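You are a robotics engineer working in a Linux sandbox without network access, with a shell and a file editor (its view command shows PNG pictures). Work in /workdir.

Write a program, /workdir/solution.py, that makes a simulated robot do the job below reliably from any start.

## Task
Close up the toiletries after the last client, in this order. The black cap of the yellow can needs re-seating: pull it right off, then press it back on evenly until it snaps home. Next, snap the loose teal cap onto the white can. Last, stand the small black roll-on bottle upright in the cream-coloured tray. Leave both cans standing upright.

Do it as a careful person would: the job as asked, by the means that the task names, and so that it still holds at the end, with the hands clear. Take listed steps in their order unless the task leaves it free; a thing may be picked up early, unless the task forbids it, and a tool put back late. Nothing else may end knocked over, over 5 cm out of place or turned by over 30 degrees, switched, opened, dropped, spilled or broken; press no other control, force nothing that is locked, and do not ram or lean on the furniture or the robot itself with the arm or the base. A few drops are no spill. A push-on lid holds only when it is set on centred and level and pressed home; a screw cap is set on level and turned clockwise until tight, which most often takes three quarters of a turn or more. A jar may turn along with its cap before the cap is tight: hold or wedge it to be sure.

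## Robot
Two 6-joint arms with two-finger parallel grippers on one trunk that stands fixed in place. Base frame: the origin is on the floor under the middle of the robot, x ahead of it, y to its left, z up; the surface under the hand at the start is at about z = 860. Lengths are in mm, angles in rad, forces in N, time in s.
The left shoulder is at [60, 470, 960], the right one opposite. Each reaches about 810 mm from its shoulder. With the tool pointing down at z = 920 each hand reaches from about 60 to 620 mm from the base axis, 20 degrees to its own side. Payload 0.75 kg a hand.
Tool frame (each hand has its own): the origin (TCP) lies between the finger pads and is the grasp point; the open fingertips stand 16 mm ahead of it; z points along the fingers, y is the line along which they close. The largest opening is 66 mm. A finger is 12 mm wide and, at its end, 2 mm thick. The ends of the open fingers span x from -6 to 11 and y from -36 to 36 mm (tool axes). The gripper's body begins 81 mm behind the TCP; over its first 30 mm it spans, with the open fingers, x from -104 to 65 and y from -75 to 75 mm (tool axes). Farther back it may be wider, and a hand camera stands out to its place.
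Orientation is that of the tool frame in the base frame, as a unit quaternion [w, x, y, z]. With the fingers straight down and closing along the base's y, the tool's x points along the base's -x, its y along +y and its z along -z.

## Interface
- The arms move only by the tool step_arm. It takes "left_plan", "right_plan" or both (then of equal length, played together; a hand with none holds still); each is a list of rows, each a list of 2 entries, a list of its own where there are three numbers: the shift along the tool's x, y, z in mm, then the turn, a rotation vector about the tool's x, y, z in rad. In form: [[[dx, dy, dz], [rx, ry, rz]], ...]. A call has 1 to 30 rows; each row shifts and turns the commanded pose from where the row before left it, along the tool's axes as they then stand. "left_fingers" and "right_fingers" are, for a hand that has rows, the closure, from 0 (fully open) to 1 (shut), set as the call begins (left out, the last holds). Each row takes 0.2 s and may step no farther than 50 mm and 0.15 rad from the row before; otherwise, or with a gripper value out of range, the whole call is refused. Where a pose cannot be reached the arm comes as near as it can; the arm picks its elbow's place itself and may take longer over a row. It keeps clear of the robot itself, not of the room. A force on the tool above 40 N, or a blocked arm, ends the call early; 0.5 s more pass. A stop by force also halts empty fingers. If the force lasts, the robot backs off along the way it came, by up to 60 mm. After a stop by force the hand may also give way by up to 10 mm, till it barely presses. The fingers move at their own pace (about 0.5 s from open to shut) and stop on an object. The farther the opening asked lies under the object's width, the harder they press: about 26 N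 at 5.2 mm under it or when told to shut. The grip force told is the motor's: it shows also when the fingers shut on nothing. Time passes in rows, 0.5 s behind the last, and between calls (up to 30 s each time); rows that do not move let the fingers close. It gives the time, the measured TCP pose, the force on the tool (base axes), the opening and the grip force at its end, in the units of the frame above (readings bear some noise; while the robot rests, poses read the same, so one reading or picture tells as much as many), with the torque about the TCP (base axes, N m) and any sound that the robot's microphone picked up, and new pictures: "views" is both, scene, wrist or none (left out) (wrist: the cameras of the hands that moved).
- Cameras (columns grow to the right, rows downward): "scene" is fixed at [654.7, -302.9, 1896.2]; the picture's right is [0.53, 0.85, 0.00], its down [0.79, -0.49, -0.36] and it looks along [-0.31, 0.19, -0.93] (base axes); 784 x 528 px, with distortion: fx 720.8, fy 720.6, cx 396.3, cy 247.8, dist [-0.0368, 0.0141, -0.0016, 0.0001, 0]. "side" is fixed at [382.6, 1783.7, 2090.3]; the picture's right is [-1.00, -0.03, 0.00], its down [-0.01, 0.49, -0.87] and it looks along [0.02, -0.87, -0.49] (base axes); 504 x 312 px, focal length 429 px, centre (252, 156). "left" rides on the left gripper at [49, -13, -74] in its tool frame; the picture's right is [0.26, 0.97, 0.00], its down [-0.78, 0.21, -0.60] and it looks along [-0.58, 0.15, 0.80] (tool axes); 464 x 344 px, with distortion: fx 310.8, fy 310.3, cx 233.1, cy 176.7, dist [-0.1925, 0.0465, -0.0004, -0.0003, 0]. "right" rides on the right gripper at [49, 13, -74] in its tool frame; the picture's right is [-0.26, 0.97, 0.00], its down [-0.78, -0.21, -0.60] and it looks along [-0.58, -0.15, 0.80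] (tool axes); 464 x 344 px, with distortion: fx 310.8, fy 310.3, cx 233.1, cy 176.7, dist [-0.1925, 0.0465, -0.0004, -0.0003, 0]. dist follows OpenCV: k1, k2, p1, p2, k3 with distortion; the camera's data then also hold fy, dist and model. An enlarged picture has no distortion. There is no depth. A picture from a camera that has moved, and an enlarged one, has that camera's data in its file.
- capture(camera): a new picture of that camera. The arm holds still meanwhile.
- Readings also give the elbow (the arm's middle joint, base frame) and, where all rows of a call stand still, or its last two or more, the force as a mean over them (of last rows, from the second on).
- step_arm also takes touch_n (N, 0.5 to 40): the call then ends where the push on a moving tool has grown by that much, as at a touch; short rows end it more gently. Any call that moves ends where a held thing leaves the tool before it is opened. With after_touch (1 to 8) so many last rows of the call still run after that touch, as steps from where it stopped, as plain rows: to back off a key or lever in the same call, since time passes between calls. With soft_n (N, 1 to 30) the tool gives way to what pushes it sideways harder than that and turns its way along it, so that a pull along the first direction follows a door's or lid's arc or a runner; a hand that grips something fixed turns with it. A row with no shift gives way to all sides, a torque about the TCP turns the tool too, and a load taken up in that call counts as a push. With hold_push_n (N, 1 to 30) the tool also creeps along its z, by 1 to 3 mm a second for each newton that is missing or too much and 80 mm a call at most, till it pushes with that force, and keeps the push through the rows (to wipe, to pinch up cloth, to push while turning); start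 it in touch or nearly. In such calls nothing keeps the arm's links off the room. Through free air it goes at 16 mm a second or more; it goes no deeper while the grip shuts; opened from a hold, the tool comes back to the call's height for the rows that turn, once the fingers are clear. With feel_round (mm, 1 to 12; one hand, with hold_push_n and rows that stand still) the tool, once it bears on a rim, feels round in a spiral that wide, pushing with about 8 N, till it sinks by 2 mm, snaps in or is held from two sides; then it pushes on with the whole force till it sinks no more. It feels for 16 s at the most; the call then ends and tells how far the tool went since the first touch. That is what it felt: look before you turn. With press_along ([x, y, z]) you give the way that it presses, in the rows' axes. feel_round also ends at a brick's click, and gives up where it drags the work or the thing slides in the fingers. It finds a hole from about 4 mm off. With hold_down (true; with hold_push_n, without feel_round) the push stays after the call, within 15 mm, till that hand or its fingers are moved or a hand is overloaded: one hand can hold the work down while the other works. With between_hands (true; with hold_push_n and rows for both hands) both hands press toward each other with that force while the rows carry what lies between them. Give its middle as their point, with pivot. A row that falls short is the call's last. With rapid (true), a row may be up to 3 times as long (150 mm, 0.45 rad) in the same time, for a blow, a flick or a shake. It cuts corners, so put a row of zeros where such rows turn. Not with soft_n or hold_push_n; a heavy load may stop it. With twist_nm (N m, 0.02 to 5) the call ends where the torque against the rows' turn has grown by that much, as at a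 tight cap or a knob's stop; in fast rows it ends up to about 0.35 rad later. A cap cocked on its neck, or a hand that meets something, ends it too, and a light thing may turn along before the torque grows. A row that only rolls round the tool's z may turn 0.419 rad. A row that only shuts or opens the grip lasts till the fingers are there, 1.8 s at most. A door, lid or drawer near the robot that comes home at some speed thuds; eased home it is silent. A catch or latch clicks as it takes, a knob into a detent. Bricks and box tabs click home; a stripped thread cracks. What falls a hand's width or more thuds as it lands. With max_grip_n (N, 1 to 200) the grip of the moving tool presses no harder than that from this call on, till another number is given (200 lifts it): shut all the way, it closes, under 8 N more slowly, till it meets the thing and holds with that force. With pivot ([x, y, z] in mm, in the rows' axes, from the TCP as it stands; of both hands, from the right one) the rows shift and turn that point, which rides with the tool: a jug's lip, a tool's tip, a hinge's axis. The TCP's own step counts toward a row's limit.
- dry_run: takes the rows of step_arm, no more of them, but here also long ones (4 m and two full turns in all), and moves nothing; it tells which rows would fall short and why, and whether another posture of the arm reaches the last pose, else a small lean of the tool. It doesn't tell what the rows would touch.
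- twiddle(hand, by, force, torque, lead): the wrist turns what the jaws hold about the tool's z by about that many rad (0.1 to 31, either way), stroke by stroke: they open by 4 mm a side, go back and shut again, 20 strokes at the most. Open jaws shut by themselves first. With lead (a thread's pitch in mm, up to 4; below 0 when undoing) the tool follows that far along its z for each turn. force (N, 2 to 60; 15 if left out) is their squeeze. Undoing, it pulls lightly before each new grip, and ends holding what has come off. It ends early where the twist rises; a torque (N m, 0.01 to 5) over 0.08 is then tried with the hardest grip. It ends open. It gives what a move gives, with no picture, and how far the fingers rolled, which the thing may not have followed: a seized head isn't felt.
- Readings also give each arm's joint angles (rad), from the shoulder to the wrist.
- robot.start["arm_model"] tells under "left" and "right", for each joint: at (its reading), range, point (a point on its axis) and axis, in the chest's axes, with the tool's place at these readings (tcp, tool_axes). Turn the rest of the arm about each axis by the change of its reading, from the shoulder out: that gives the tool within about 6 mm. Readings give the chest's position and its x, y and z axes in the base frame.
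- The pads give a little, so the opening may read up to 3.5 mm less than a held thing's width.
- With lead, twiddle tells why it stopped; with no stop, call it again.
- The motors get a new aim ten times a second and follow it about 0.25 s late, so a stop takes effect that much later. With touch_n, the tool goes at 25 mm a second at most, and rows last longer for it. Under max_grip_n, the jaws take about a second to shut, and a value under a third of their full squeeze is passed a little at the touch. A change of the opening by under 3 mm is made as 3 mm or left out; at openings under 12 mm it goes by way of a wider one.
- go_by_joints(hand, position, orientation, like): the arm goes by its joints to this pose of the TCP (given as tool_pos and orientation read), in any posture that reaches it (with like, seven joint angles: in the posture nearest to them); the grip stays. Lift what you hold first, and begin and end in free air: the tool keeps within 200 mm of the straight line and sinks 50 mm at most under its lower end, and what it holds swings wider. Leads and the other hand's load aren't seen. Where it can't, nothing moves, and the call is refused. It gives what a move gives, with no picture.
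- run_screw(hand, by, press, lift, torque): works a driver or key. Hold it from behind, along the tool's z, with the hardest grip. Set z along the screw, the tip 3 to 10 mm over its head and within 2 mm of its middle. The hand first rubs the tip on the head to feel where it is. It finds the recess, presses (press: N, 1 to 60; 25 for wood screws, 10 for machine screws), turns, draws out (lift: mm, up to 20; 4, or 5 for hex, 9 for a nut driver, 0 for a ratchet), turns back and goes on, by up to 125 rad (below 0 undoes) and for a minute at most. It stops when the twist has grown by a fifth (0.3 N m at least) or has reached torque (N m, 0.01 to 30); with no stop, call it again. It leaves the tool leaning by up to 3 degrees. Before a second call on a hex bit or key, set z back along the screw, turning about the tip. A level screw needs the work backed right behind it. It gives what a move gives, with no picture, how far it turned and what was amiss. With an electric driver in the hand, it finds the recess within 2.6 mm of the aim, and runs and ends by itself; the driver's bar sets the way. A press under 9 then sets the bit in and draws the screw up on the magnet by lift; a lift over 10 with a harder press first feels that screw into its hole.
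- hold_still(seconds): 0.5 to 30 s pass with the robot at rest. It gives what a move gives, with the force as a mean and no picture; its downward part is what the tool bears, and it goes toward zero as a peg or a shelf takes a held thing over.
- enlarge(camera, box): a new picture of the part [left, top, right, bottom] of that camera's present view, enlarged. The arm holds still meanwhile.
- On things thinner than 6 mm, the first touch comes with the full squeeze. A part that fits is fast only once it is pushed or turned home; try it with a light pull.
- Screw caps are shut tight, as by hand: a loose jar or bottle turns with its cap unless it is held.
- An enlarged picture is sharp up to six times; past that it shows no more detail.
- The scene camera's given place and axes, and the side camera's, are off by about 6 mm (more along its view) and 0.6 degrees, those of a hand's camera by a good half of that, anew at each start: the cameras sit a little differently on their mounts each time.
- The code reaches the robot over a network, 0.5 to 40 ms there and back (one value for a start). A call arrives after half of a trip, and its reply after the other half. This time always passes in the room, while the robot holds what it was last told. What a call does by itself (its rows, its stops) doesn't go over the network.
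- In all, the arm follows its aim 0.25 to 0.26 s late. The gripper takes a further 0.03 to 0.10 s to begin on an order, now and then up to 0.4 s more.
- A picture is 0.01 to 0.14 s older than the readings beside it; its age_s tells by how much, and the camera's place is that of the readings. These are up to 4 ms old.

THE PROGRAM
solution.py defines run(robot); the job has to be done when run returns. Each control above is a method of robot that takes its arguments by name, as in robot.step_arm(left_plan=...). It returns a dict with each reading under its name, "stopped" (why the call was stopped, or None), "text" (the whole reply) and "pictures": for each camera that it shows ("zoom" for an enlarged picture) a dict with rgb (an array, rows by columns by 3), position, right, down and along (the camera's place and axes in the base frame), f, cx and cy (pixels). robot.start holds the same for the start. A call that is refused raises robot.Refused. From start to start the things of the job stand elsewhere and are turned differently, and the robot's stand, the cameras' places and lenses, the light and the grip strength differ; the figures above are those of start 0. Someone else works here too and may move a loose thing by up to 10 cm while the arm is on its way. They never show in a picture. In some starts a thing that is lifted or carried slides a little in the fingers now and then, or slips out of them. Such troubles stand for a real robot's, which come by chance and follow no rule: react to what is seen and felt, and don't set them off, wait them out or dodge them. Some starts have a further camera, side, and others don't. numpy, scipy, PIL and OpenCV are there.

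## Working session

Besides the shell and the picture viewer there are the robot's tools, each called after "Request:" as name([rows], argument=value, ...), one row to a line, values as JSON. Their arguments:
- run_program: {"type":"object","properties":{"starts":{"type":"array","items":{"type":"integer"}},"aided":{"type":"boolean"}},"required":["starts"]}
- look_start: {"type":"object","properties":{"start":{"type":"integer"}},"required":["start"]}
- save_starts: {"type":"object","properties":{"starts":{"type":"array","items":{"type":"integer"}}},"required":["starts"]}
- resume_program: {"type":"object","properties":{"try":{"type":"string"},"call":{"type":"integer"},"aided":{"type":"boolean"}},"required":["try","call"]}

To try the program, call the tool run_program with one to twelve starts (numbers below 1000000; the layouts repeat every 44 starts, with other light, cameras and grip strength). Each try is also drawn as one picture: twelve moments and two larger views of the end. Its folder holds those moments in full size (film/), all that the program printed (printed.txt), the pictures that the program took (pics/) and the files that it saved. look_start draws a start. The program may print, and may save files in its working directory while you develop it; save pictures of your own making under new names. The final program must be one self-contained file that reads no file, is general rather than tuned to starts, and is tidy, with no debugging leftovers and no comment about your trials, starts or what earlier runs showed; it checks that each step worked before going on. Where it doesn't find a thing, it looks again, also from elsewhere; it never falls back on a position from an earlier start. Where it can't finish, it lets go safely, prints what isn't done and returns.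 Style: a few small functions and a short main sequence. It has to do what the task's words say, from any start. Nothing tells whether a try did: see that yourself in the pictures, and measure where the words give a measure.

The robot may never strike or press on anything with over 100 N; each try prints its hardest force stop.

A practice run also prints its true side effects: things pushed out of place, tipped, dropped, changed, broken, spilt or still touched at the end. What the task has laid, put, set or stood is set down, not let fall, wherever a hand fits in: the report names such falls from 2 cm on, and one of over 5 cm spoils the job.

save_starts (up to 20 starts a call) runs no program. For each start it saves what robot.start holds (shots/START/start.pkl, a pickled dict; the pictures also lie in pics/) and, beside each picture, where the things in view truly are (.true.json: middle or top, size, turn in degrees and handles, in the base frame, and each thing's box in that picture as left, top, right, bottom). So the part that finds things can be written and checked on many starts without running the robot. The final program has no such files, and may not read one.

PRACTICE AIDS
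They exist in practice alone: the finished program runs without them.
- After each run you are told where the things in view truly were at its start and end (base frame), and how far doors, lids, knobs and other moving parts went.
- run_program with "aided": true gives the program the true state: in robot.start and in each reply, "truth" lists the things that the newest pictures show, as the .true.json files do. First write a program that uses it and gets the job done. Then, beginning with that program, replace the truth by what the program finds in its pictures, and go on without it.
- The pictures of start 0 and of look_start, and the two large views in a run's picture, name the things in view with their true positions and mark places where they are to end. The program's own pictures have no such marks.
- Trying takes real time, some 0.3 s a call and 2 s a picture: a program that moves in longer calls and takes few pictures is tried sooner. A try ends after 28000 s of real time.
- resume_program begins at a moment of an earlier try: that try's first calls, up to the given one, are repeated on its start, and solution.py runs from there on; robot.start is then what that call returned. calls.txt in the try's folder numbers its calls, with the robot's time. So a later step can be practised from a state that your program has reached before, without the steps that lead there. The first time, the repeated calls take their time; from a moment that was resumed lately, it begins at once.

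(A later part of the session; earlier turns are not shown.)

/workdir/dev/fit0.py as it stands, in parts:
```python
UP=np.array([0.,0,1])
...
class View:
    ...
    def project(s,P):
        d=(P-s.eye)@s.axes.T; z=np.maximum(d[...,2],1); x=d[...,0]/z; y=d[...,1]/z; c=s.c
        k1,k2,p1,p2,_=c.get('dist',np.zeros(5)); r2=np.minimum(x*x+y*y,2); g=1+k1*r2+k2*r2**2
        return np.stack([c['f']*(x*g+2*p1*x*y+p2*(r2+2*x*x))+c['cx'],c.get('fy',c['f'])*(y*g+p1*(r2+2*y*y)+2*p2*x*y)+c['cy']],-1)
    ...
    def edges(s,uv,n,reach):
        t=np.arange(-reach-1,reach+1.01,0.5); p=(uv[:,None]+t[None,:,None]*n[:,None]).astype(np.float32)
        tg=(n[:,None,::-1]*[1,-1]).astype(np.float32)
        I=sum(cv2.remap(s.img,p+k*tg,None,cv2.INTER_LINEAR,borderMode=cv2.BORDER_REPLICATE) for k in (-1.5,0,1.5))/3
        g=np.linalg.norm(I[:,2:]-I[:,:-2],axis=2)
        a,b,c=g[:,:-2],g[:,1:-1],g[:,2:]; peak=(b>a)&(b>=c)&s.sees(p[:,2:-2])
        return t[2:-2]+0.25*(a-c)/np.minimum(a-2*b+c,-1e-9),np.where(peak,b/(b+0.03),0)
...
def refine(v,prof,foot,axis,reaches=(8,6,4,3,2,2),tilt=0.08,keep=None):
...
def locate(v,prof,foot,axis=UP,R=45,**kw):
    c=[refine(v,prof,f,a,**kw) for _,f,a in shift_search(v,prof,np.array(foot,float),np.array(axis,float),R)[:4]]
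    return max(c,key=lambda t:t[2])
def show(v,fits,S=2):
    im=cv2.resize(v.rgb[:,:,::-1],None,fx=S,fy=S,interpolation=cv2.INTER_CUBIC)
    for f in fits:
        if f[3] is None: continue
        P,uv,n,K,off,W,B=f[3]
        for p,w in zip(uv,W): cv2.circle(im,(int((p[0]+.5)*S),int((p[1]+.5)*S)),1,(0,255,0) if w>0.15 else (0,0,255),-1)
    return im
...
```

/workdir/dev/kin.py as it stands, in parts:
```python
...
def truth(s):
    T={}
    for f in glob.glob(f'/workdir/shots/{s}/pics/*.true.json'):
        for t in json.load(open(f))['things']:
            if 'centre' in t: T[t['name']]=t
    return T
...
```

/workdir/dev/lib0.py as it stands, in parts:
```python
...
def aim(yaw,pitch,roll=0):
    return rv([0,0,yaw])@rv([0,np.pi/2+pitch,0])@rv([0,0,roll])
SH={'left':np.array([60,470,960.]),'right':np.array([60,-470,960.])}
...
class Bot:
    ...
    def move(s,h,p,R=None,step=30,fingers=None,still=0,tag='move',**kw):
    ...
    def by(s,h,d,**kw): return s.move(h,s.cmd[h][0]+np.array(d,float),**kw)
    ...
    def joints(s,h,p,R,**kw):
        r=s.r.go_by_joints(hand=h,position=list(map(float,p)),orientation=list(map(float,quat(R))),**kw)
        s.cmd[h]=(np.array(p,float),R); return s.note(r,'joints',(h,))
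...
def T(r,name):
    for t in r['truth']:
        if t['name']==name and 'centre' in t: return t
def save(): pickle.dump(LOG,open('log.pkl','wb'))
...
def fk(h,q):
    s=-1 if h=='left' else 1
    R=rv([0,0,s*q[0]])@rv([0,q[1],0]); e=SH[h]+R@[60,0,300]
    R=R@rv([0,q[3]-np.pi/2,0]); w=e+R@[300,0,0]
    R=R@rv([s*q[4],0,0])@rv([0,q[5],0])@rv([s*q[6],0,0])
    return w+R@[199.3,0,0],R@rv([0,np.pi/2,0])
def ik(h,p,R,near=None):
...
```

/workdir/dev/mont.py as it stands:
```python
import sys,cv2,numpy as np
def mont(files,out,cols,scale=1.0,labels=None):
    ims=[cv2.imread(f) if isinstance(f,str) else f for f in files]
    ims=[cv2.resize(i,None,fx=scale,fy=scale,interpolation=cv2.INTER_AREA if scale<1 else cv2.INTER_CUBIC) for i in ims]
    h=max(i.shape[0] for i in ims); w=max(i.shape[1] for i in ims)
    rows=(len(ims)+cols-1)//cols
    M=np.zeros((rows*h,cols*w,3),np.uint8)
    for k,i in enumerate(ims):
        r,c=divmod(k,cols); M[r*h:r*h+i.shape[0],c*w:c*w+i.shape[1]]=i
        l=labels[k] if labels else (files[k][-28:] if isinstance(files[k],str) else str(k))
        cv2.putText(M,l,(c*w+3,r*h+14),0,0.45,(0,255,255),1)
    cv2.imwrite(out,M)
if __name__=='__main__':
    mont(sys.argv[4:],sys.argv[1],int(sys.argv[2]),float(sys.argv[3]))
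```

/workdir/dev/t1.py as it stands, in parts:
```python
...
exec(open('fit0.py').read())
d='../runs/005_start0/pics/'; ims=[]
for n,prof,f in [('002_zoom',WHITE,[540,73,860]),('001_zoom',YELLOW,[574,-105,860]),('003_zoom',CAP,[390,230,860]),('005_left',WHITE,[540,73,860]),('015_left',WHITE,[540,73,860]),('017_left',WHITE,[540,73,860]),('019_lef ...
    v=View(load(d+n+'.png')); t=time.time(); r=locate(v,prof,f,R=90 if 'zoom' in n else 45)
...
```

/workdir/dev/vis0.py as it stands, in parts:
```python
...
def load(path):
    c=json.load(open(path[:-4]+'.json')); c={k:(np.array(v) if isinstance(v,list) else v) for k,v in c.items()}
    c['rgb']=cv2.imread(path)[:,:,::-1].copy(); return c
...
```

View /tmp/m1.png

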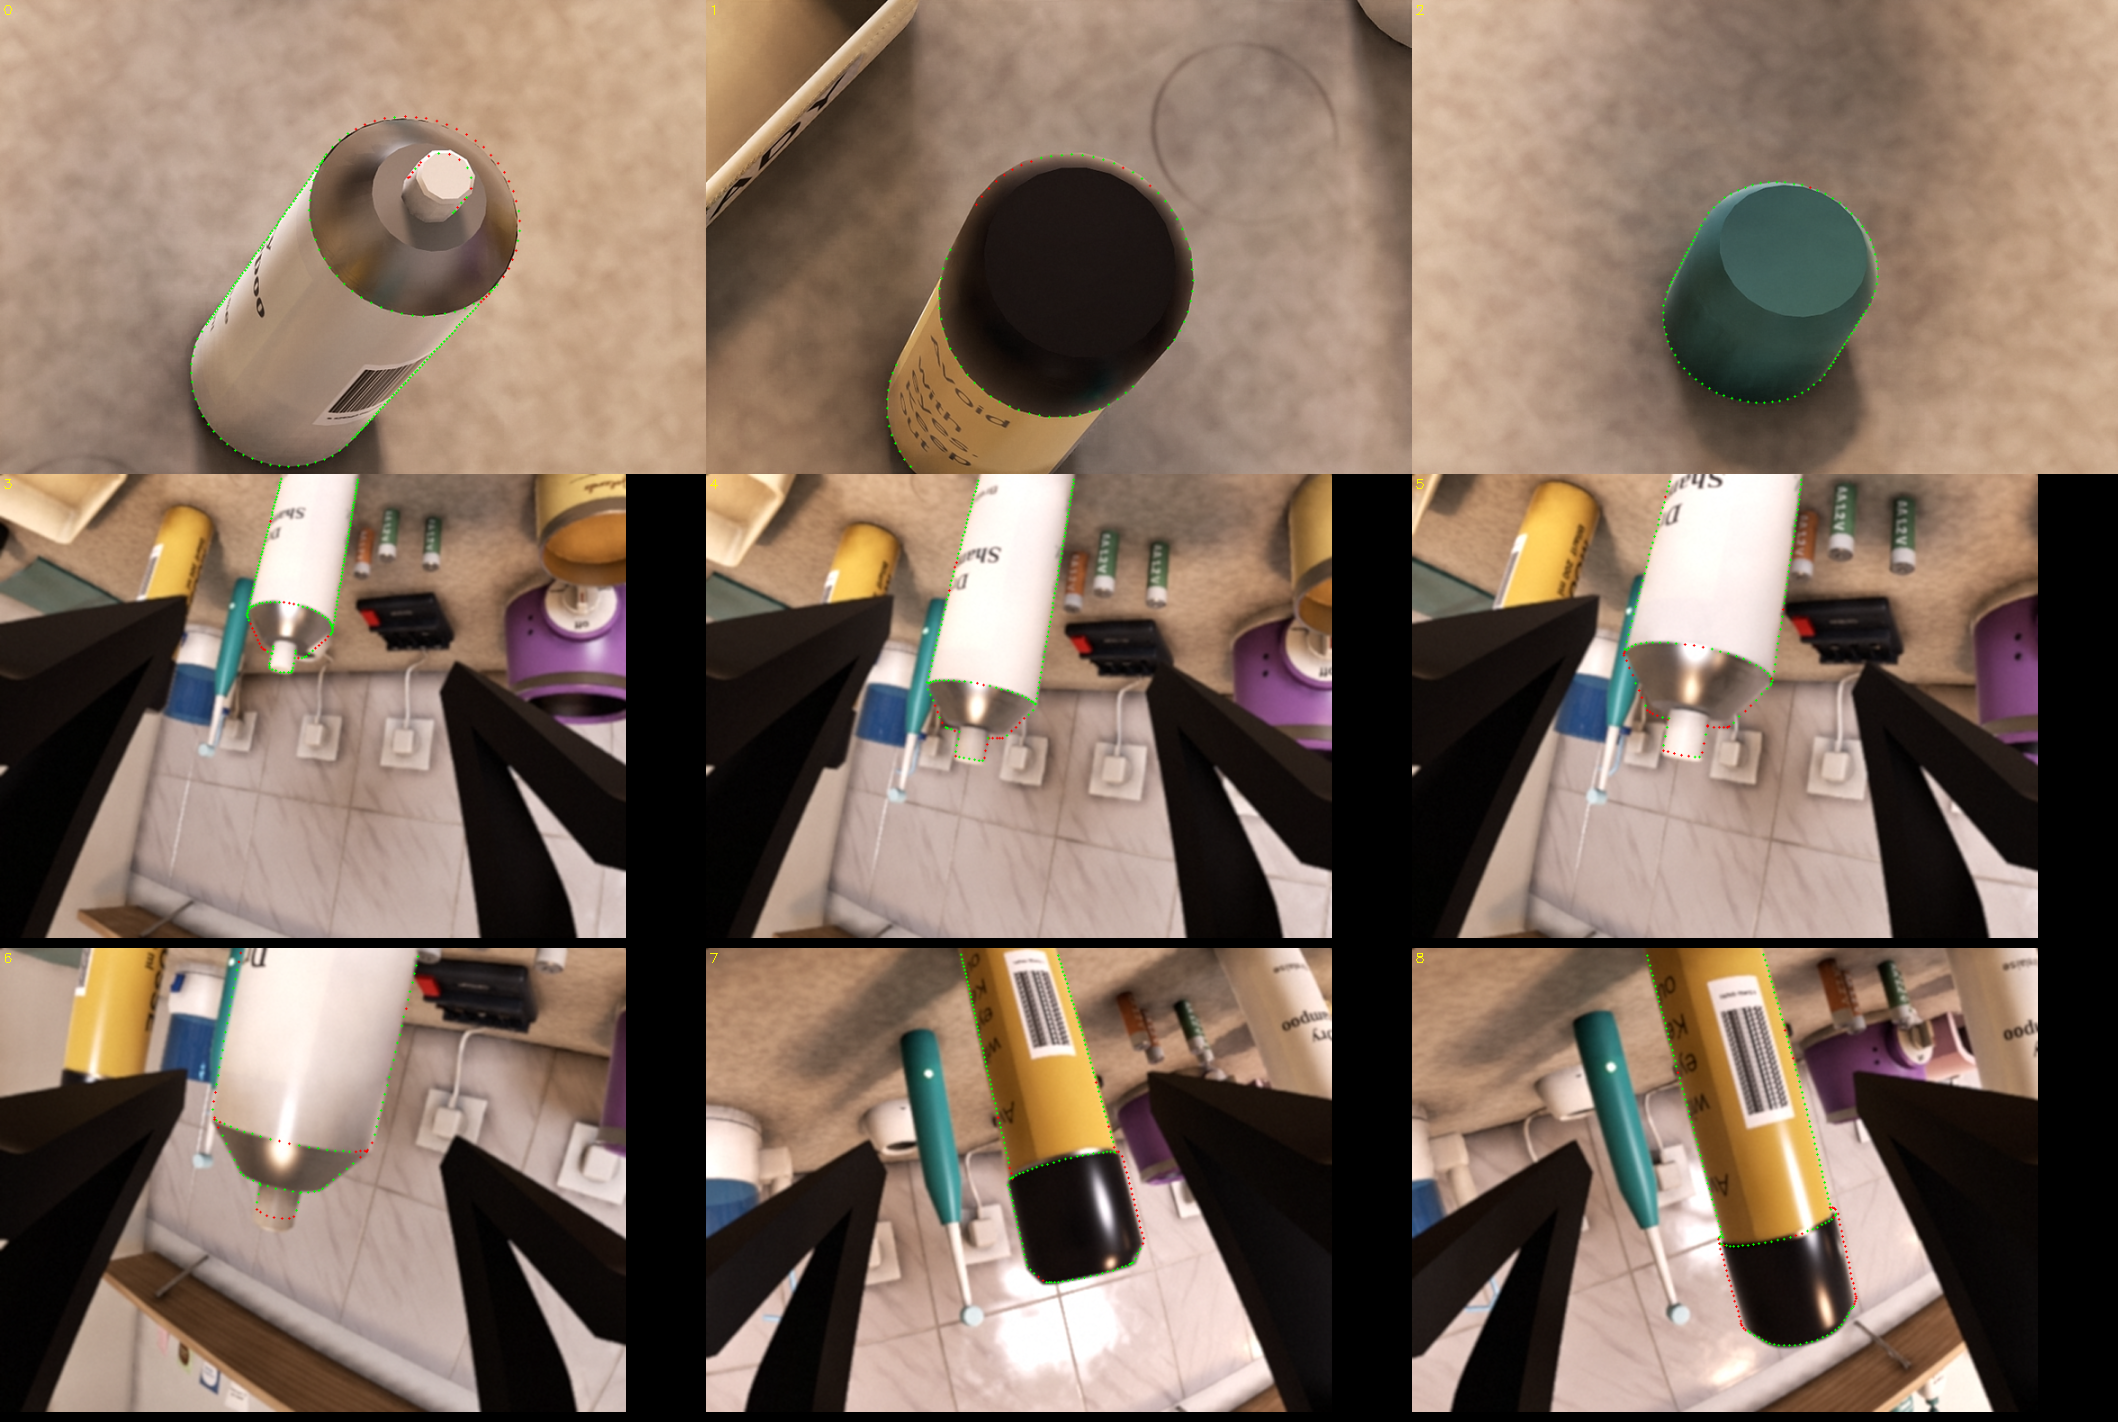

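```bash
cd /workdir; cat > dev/e3.py <<'E'
import io,contextlib
def radial(h,c):
    d=np.array(c)-SH[h]; yaw=np.arctan2(d[1],d[0]); return yaw,np.array([np.cos(yaw),np.sin(yaw),0])
def run(robot):
    b=Bot(robot); st=robot.start
    with contextlib.redirect_stdout(io.StringIO()):
      for h in ['left','right']:
        first=True
        for r,z,pit in [(330,1100,60),(330,1010,45),(450,1010,15),(450,1010,45),(560,1040,15),(560,1040,50),(660,1090,35),(740,1090,10)]:
            p=SH[h]+[r,0,z-960]; R=aim(0,pit*D)
            if first: b.by(h,[0,0,40]); b.joints(h,p,R); first=False
            q0=ik(h,p,R); d=np.array([1,1,0,1,0,1,1])*0.06
            b.move(h,*fk(h,q0-d)); b.move(h,p,R,tag='plus'); b.move(h,*fk(h,q0+d*.8)); b.move(h,p,R,tag='minus')
        b.move(h,SH[h]+[300,0,200],aim(0,60*D))
      for h,n,z,back,pit in [('left','dry shampoo cap',900,60,55),('left','dry shampoo cap',905,50,40),('left','dry shampoo can',1040,60,45),('left','dry shampoo can',1010,100,45),('right','roll on bottle',940,70,50),('right','roll on bottle',930,60,40),('right','mousse can',1040,70,45),('right','mousse can',1000,110,45)]:
        c=np.array(T(st,n)['centre']); yaw,u=radial(h,c); p=np.r_[c[:2],z]-u*back
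        if 'can' in n or n=='roll on bottle' and z==940: b.move(h,np.r_[b.cmd[h][0][:2],1100]); b.move(h,np.r_[p[:2],1100],aim(yaw,pit*D))
        b.move(h,p,aim(yaw,pit*D),views='wrist',tag=n)
        r=robot.enlarge(camera=h,box=[0,0,464,344])
    save()
E
cat dev/lib0.py dev/e3.py > solution.py
```

```text
(no output)
```

Request:
run_program(starts=[6,32], aided=true)

```text
start 6: the program ran to its end; ended at 115 s after 96 calls; force stops 0; side effects: none; picture: runs/007_start6/film.png
truly, at the start (base frame, mm): mousse can middle [553.0, -1.0, 950.0], turned 48.0 degrees; dry shampoo can middle [603.0, 177.0, 950.0], turned 1.0 degrees; roll on bottle middle [483.0, -300.0, 904.0], turned -24.0 degrees; sorting tray top [461.0, -163.0, 864.0], turned 88.0 degrees; bath sponge middle [500.0, -450.0, 876.0]; mousse cap middle [553.0, -1.0, 1035.0], turned 48.0 degrees; dry shampoo cap middle [490.0, 230.0, 884.0], turned -90.0 degrees; sorting tray middle [461.0, -163.0, 882.0], turned 88.0 degrees
truly, at the end (base frame, mm): mousse can middle [553.0, -1.0, 950.0], turned 48.0 degrees; dry shampoo can middle [603.0, 177.0, 950.0], turned 1.0 degrees; roll on bottle middle [483.0, -300.0, 904.0], turned -24.0 degrees; sorting tray top [461.0, -163.0, 864.0], turned 88.0 degrees; mousse cap middle [553.0, -1.0, 1035.0], turned 48.0 degrees; dry shampoo cap middle [490.0, 230.0, 884.0], turned -90.0 degrees; sorting tray middle [461.0, -163.0, 882.0], turned 88.0 degrees; rechargeable battery middle [730.0, 24.0, 885.0], turned -90.0 degrees; wax tin middle [720.0, 250.0, 895.0], turned -90.0 degrees; rechargeable battery middle [730.0, 88.0, 885.0], turned -90.0 degrees; rechargeable battery middle [750.0, 56.0, 885.0], turned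 -90.0 degrees; nail polish bottle middle [710.0, 350.0, 896.0], turned -70.0 degrees; electric toothbrush middle [800.0, -130.0, 971.0], turned -90.0 degrees; rechargeable battery middle [750.0, 120.0, 885.0], turned -90.0 degrees; teal gel nail stand middle [680.0, 450.0, 873.0], turned -90.0 degrees; nail polish bottle middle [770.0, 370.0, 896.0], turned -90.0 degrees
truly, parts that move: wax warmer dial turns from 0 (shut) to 240 (open) degrees: 0 at the start, 0 to 0 on the way, 0 at the end; nail lamp start button slides from 0 (shut) to 3 (open) mm: -0 at the start, -0 to -0 on the way, -0 at the end; UV steriliser lid turns from 0 (shut) to 105 (open) degrees: -0 at the start, -0 to -0 on the way, -0 at the end; water flosser switch turns from 0 (shut) to 20 (open) degrees: -0 at the start, -0 to -0 on the way, -0 at the end; battery drawer slides from 0 (shut) to 400 (open) mm: 0 at the start, 0 to 0 on the way, 0 at the end

start 32: the program ran to its end; ended at 114 s after 96 calls; force stops 0; side effects: none; picture: runs/007_start32/film.png
truly, at the start (base frame, mm): mousse can middle [564.0, -127.0, 950.0], turned 7.0 degrees; dry shampoo can middle [508.0, 71.0, 950.0], turned 177.0 degrees; roll on bottle middle [324.0, -423.0, 904.0], turned 127.0 degrees; sorting tray top [358.0, -183.0, 864.0], turned 2.0 degrees; bath sponge middle [450.0, -450.0, 876.0]; sorting tray middle [358.0, -183.0, 882.0], turned 2.0 degrees; dry shampoo cap middle [440.0, 230.0, 884.0], turned -90.0 degrees; mousse cap middle [564.0, -127.0, 1035.0], turned 7.0 degrees; teal gel nail stand middle [630.0, 450.0, 873.0], turned -90.0 degrees; glass cloth middle [702.0, -482.0, 863.0], its own corners [[584.0, -376.0, 863.0], [594.0, -593.0, 863.0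], [813.0, -584.0, 863.0], [804.0, -367.0, 863.0]], 100% lying open
truly, at the end (base frame, mm): mousse can middle [564.0, -127.0, 950.0], turned 7.0 degrees; dry shampoo can middle [508.0, 71.0, 950.0], turned 177.0 degrees; roll on bottle middle [324.0, -423.0, 904.0], turned 127.0 degrees; sorting tray top [358.0, -183.0, 864.0], turned 2.0 degrees; mousse cap middle [564.0, -127.0, 1035.0], turned 7.0 degrees; dry shampoo cap middle [440.0, 230.0, 884.0], turned -90.0 degrees; sorting tray middle [358.0, -183.0, 882.0], turned 2.0 degrees; rechargeable battery middle [680.0, 88.0, 885.0], turned -90.0 degrees; electric toothbrush middle [750.0, -130.0, 971.0], turned -90.0 degrees; bath sponge middle [450.0, -450.0, 876.0]; wax tin middle [670.0, 250.0, 895.0], turned -90.0 degrees; rechargeable battery middle [700.0, 120.0, 885.0], turned -90.0 degrees; rechargeable battery middle [680.0, 24.0, 885.0], turned -90.0 degrees; rechargeable battery middle [700.0, 56.0, 885.0], turned -90.0 degrees; nail polish bottle middle [660.0, 350.0, 896.0], turned -70.0 degrees; wax warmer dial middle [773.0, 240.0, 903.0], turned to 0.0 degrees (shut 0.0, open 240.0)
truly, parts that move: nail lamp start button slides from 0 (shut) to 3 (open) mm: -0 at the start, -0 to -0 on the way, -0 at the end; wax warmer dial turns from 0 (shut) to 240 (open) degrees: 0 at the start, 0 to 0 on the way, 0 at the end; UV steriliser start button slides from 0 (shut) to 3 (open) mm: -0 at the start, -0 to -0 on the way, -0 at the end; UV steriliser lid turns from 0 (shut) to 105 (open) degrees: -0 at the start, -0 to -0 on the way, -0 at the end; water flosser switch turns from 0 (shut) to 20 (open) degrees: -0 at the start, -0 to -0 on the way, -0 at the end
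```

```bash
cd /workdir/dev; python3 -c "
from lib0 import *
np.set_printoptions(precision=0,suppress=True,linewidth=200)
k=[0,1,3,5,6]
for d in ['007_start6','007_start32']:
  L=pickle.load(open('../runs/'+d+'/log.pkl','rb')); n=0
  for i,(t,r,c) in enumerate(L):
    if t=='minus':
      h='left' if n<8 else 'right'; n+=1
      q=ik(h,*c[h]); a=(np.array(L[i-2][1][h+'_joint angles'])-q)[k]*1000; b=(np.array(r[h+'_joint angles'])-q)[k]*1000
      f=lambda x:' '.join(f'{v:3.0f}' for v in x)
      print(h[0],f((c[h][0]-SH[h])[[0,2]]),'|',f(a),'|',f(b),'| F',f(L[i-2][1][h+'_force']),'|',f(r[h+'_force']))
"; cd ../runs/007_start6/pics; ls | grep -c zoom; python3 /workdir/dev/mont.py /tmp/m1.png 4 1 $(ls *zoom.png) $(ls *left.png | tail -4) $(ls ../../007_start32/pics/*zoom.png | sed -n '2p;3p;6p;7p')
```

```text
l 330 140 |   0  -0  -2  -3  -2 |   7  30  12  11   7 | F   1   2   5 |   1  -1  -6
l 330  50 |  -3  -1  -3  -2   3 |   2  24  11  13   2 | F   1  -0   4 |   2   1  -8
l 450  50 |  -2  -0  -2   2  -7 |   3  29  12  17  -5 | F   2   2   6 |   0  -1 -11
l 450  50 |  -2  -1  -0  -4   0 |   3  36  13   9   2 | F   1  -0   5 |   1   0  -7
l 560  80 |  33 -165 147 322  98 |  35 -149 168 336 -38 | F   1  -1   5 |  -6  -0  -6
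l 560  80 |  17 -57 100 266  -3 |  23 -39 114 277   9 | F   3   1   5 |  -8  -1  -6
l 660 130 |  16 -73 206 174   0 |  21 -53 232 174   5 | F   2  -0   6 | -11  -1  -5
l 740 130 |  24 -152 408  54  14 |  31 -124 417  68  47 | F   3   0   6 |  -8   1  -3
r 330 140 |   0  -7   0  -3   3 |   5  26  12  11   7 | F   0  -1   6 |   0   1  -8
r 330  50 |  -3  -6  -4   6  -5 |   0  22  15  13  -9 | F   1  -2   5 |   1   2  -8
r 450  50 |  -2  -4  -4   2 -16 |   5  29  17  12   2 | F   2  -2   5 |  -2   2  -8
r 450  50 |  -3  -4  -7   9   7 |   2  34  15  12  -5 | F   2  -1   5 |  -0   0  -8
r 560  80 |  -5  -2   4   3   3 |   3  38  19   5  -9 | F   3  -0   5 |  -0  -0  -8
r 560  80 |  -7   3  -5   3  -7 |   3  48  11  10   9 | F   3   0   5 |  -0   1  -8
r 660 130 |  -5   2   5  -6  -9 |   0  48  16   9  -7 | F   4  -0   6 |  -0   0  -8
r 740 130 |  -3   9  -0  -4 -17 |   2  50  26   5 -16 | F   4  -1   6 |  -2   1  -7
l 330 140 |  -2  -0  -4  -5  -3 |   0  30   9  12   2 | F   1   1   5 |   0   0  -8
l 330  50 |  -2  -4  -3  -1  -3 |  10  22  16  13  17 | F   1   1   6 |   1  -0  -8
l 450  50 |   2  -0  -8   2 -21 |   5  31  12  14  -2 | F   3   2   6 |   0  -0 -10
l 450  50 |  -5  -6   5  -2  -2 |   5  30  15  16   7 | F   1   1   6 |   1  -0  -9
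l 560  80 |  -2   1  -2  -4  -3 |   0  36  21   8   5 | F   1  -1   6 |  -0  -0  -9
l 560  80 |  -5  -1  -2  -1  -9 |   2  41  18  10   3 | F   3  -0   5 |   1  -1  -8
l 660 130 |  -3   9 -12   4  -9 |   2  53   5  15   3 | F   3   1   5 |   1   0  -6
l 740 130 |  -3  12  -6   7  -5 |   2  56  15   9  16 | F   1  -1   5 |  -1  -0  -7
r 330 140 |  -3 -14   7  -5  -3 |  -2  32   9  12  -2 | F  -0  -2   3 |   4   1  -4
r 330  50 |  -3  -8   1  -1  -9 |   5  24   9  15   9 | F  -1  -1   5 |   4   1  -8
r 450  50 |  -2  -2   3  -5  -9 |   3  31  13   9   3 | F   0  -2   5 |   2   1 -10
r 450  50 |  -3   2  -2  -2  -9 |   5  34  15   7   3 | F   0  -0   4 |   3  -0  -6
r 560  80 |  -5   3  -2  -1  14 |   3  39  14  12 -10 | F   1  -1   4 |   3   0  -8
r 560  80 |  -3   1  -0  -2  -2 |   0  43  19   3  -5 | F  -1   0   5 |   4   1  -7
r 660 130 |  -3  -1  16 -11  -5 |   0  46   5  16  -5 | F  -0  -0   4 |  -1   0  -6
r 740 130 |  -3  14 -11   2   9 |  -2  49  14  10  12 | F   0  -1   4 |   6  -1  -5
16
```

View /tmp/m1.png

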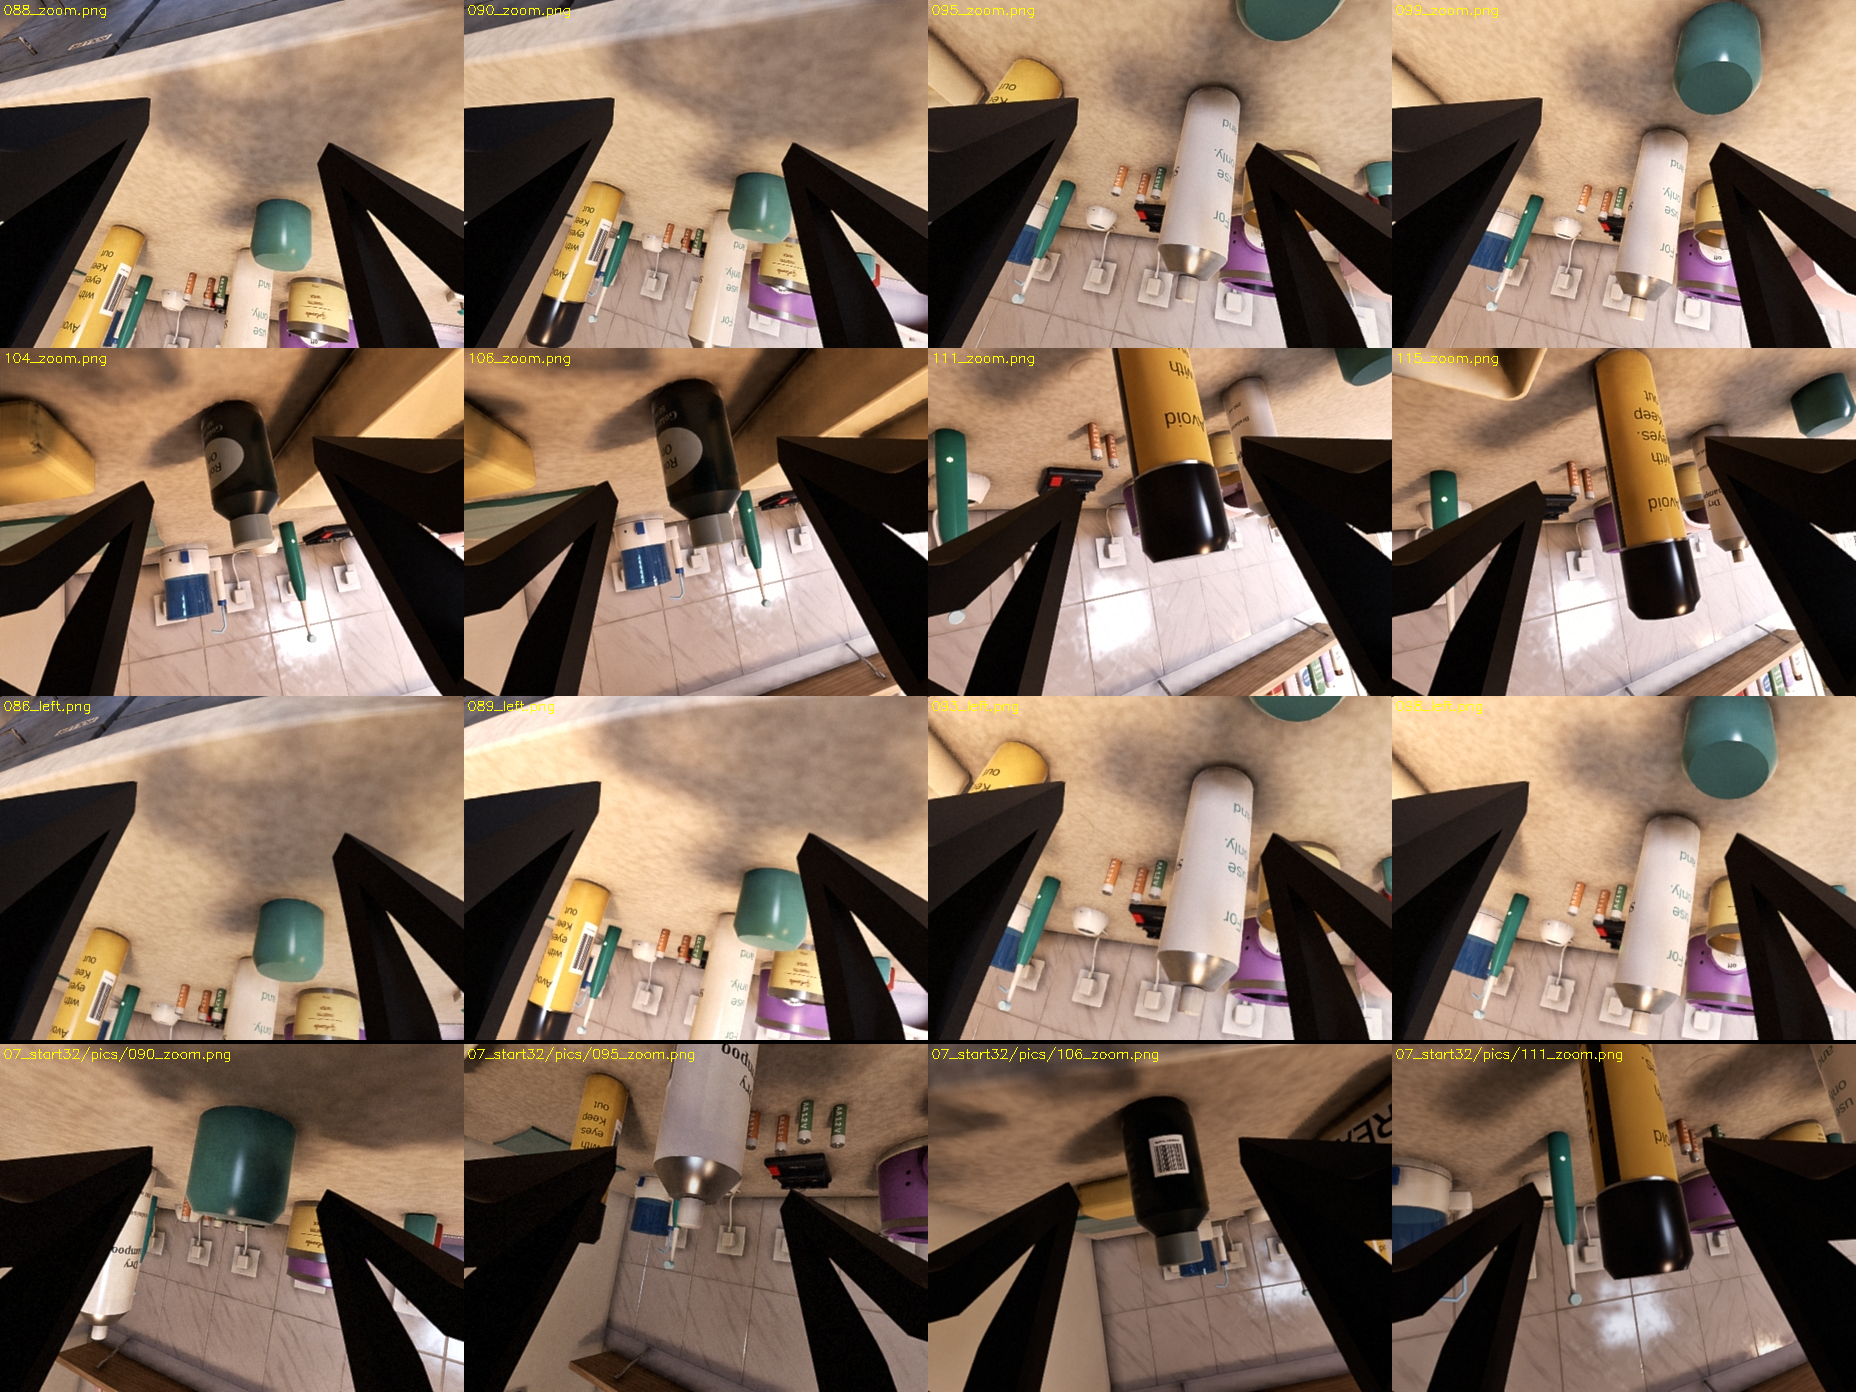

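```bash
cd /workdir/dev; python3 -c "
from lib0 import *
L=pickle.load(open('../runs/007_start6/log.pkl','rb'))
std=('clock','left_','right_','chest')
for i,(t,r,c) in enumerate(L[15:22],15):
   print(i,t,r['clock'],r['stopped'],[l for l in r['text'].split('\n') if not l.startswith(std)],r['left_joint angles'],ik('left',*c['left']))
for d in ['007_start6','007_start32']:
  L=pickle.load(open('../runs/'+d+'/log.pkl','rb'))
  for i,(t,r,c) in enumerate(L):
    x=[l for l in r['text'].split('\n') if not l.startswith(std) and 'joints allow' not in l]
    if x: print(d,i,x)
"; sed -n 16,26p ../runs/007_start6/calls.txt
```

```text
15 plus 18.6 None ["left joints allow a turn about the tool's z of: [2.967, -2.967]"] [-0.002, -0.096, 0.0, 2.053, -0.005, 0.394, 0.0] [-0.   -0.09  0.    2.05 -0.    0.4  -0.  ]
16 move 19.6 None ["left joints allow a turn about the tool's z of: [3.142, -2.967]"] [0.044, -0.049, 0.0, 2.1, -0.002, 0.443, 0.042] [ 0.05 -0.05  0.    2.1   0.    0.45  0.05]
17 minus 20.5 None ["left joints allow a turn about the tool's z of: [2.967, -2.967]"] [0.003, -0.059, 0.0, 2.066, 0.002, 0.407, 0.002] [-0.   -0.09  0.    2.05 -0.    0.4  -0.  ]
18 move 22.3 None ["left hand out of reach, approached as far as the arm can: row 4 (row 4: the arm can't take that pose from this posture; short by 14.0 mm and 0.07 rad)", "left joints allow a turn about the tool's z of: [5.934, -6.109]"] [-0.037, -0.017, 0.0, 1.993, -0.171, 0.005, 0.129] [-0.06  0.11  0.    1.88 -0.   -0.34 -0.06]
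19 plus 23.5 None ["left joints allow a turn about the tool's z of: [3.491, -3.316]"] [0.033, 0.005, 0.0, 2.086, -0.059, 0.045, 0.098] [-0.    0.17  0.    1.94  0.   -0.28  0.  ]
20 move 24.8 None ["left joints allow a turn about the tool's z of: [3.142, -3.142]"] [0.091, 0.021, 0.0, 2.173, 0.058, 0.086, 0.052] [ 0.05  0.22  0.    1.99  0.   -0.23  0.05]
21 minus 26.0 None ["left joints allow a turn about the tool's z of: [3.491, -3.316]"] [0.035, 0.021, 0.0, 2.107, 0.079, 0.059, -0.038] [-0.    0.17  0.    1.94  0.   -0.28  0.  ]
007_start6 18 ["left hand out of reach, approached as far as the arm can: row 4 (row 4: the arm can't take that pose from this posture; short by 14.0 mm and 0.07 rad)"]
16 18.6 s step_arm
17 19.6 s step_arm
18 20.5 s step_arm
19 22.3 s step_arm
20 23.5 s step_arm
21 24.8 s step_arm
22 26.0 s step_arm
23 27.3 s step_arm
24 28.6 s step_arm
25 29.8 s step_arm
26 30.9 s step_arm
```

```bash
cd /workdir/dev; cat > t2.py <<'E'
from vis0 import load; from lib0 import *; from mont import mont; from kin import truth
exec(open('fit0.py').read())
import glob
def views(run,names): return [View(load(f'../runs/{run}/pics/{n}.png')) for n in names]
def ft(s,n): return np.r_[truth(s)[n]['centre'][:2],860]
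a,b,c='005_start0','007_start6','007_start32'
def data(n,sets): return [(v,ft(s,n)) for s,run,names in sets for v in views(run,names)]
zs=lambda run:[f[-12:-4] for f in sorted(glob.glob(f'../runs/{run}/pics/*zoom.png'))]
z6,z32=zs(b),zs(c)
jobs={'white':(data('dry shampoo can',[(0,a,['018_zoom','002_zoom','017_left','019_left','015_left']),(6,b,z6[2:4]),(32,c,z32[2:4])]),[(25,0),(25,152,1),(14,167),(6.7,167),(6.7,181)],[0,2,1,3,7],[(2,0),(6,8),(5,7)]),
'yellow':(data('mousse can',[(0,a,['001_zoom','022_right','024_right']),(6,b,z6[6:8]),(32,c,z32[6:8])]),[(25,0),(25,151),(26,151,1),(26,192),(21,200)],[],[]),
'cap':(data('dry shampoo cap',[(0,a,['003_zoom']),(32,c,z32[0:2]),(6,b,z6[0:2])]),[(26,0),(26,41),(21,49)],[],[]),
'roll':(data('roll on bottle',[(0,a,['004_zoom']),(32,c,z32[4:6]),(6,b,z6[4:6])]),[(21,0),(21,60),(12,73),(12,73.1,1),(12,88)],[],[])}
ims=[]
for name,(D_,prof,_,_) in jobs.items():
    poses=[]
    for v,f in D_:
        r=locate(v,prof,f,R=90 if v.w>500 else 110 if name=='cap' else 50); poses.append(r[:2])
    for it in range(7):
        n=len(prof); H=np.zeros((2*n,2*n)); g=np.zeros(2*n); fits=[]
        for i,(v,f) in enumerate(D_):
            r=refine(v,prof,*poses[i],reaches=(4,3,3)); poses[i]=r[:2]; fits.append(r)
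            if r[2]<0.35: continue
            P,uv,nr,K,off,W,B=r[3]; d=lambda m:((v.project(P+1e-3*m)-uv)*nr).sum(1)*1e3
            off,st=v.edges(uv,nr,7); w=st**2*np.exp(-.5*(off/(3 if it<3 else 1.5))**2); k=w.argmax(1); I=np.arange(len(k)); off=off[I,k]; W=w[I,k]
            Jp=np.stack([d(e) for e in np.eye(3)]+[d(np.cross(e,P-P.mean(0))) for e in B[:2]],1)
            dr=d(np.cos(K[:,2:])*B[0]+np.sin(K[:,2:])*B[1]); dz=d(B[2]); Js=np.zeros((len(P),2*n+2)); kk=K[:,0].astype(int)-1
            for o,wt in ((0,1-K[:,1]),(1,K[:,1])): Js[I,2*(kk+o)]+=wt*dr; Js[I,2*(kk+o)+1]+=wt*dz
            Js=Js[:,:2*n]; A=Jp.T@(W[:,None]*Jp)+np.eye(5)*1e-3; Cc=Jp.T@(W[:,None]*Js)
            H+=Js.T@(W[:,None]*Js)-Cc.T@np.linalg.solve(A,Cc); g+=Js.T@(W*off)-Cc.T@np.linalg.solve(A,Jp.T@(W*off))
        H+=np.eye(2*n)*3
        for j in ([1,2*n-1] if name=='cap' else [0,1]): H[j,j]+=1e7
        def tie(i,j):
            e=np.zeros(2*n); e[i]=1; e[j]=-1; return 1e6*np.outer(e,e)
        if name=='white': H+=tie(5,7)+tie(6,8)+tie(0,2)
        if name=='yellow': H+=tie(3,5)+tie(0,2)
        if name=='roll': H+=tie(5,7)+tie(0,2)+tie(6,8)+tie(4,6)
        x=np.linalg.solve(H,g).reshape(-1,2); prof=[(p[0]+e[0],p[1]+e[1])+tuple(p[2:]) for p,e in zip(prof,x)]
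    print(name,[tuple(np.round(p,1).tolist()) for p in prof],np.array([f[2] for f in fits]))
    for (v,f),r in zip(D_,fits): print('    ',r[0]+r[1]*prof[-1][1]-f-UP*prof[-1][1],r[1][:2]/D,end='')
    print()
    ims+=[show(v,[r],1.5) for (v,f),r in list(zip(D_,fits))[1:] if v.w<500][-2:] if name!='cap' else [show(D_[1][0],[fits[1]],1.5),show(D_[2][0],[fits[2]],1.5)]
mont(ims,'/tmp/m1.png',3,0.9)
E
python3 t2.py
```

```text
white [(25.0, 0.0), (25.0, 147.8, 1.0), (13.5, 162.1), (6.8, 162.1), (6.8, 177.8)] [0.67 0.75 0.67 0.69 0.71 0.77 0.73 0.75 0.77]
     [-3.67  2.51  5.98] [-0.73  1.61]     [ 9.74 -7.73  1.49] [-0.25 -0.67]     [-3.72  2.27  5.8 ] [-0.37  1.26]     [-6.84  1.73  5.55] [0.66 1.67]     [-3.57  3.75  6.78] [-0.26  1.25]     [-6.83 14.33  5.31] [1.25 4.79]     [-5.59 17.66  4.86] [1.71 4.53]     [0.85 7.36 0.11] [2.21 0.99]     [ 2.38  9.   -0.88] [2.38 0.84]
yellow [(25.0, -0.0), (25.0, 151.9), (25.8, 151.9, 1.0), (26.1, 192.4), (21.3, 200.2)] [0.76 0.8  0.78 0.81 0.8  0.83 0.8 ]
     [ 8.66 -5.03 -2.02] [-0.18 -0.49]     [-1.08  3.26 -1.89] [0.42 3.04]     [-4.86  2.81 -3.07] [-1.56  2.31]     [ 2.11 -0.43 -9.94] [2.14 0.57]     [ 3.78 -0.24 -8.64] [ 0.1  -0.69]     [-0.64 -3.35  4.14] [-1.07 -2.71]     [ 0.96 -5.76  7.24] [-1.69 -2.83]
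cap [(26.5, 0.0), (26.5, 40.3), (21.3, 49.0)] [0.79 0.86 0.83 0.86 0.74]
     [  8.78  -0.08 -17.78] [ 0.06 -1.07]     [ 5.42  4.54 -3.22] [1.28 1.29]     [ 6.51  6.45 -3.78] [1.27 1.25]     [ 4.12  8.95 -1.51] [0.78 4.4 ]     [ 4.21 16.5  -0.34] [1.29 3.27]
roll [(21.0, 0.0), (21.0, 59.3), (12.4, 72.0), (12.4, 72.1, 1.0), (12.4, 88.4)] [0.82 0.74 0.72 0.76 0.74]
     [ 9.21 -0.99 -6.28] [0.3  0.21]     [-0.99 -2.47  4.9 ] [-3.51 -1.77]     [-4.25 -3.88  6.17] [-4.57 -1.57]     [ 3.35 -0.9  -9.47] [-0.19 -0.28]     [ 4.8  -1.05 -7.62] [ 0.23 -0.25]
```

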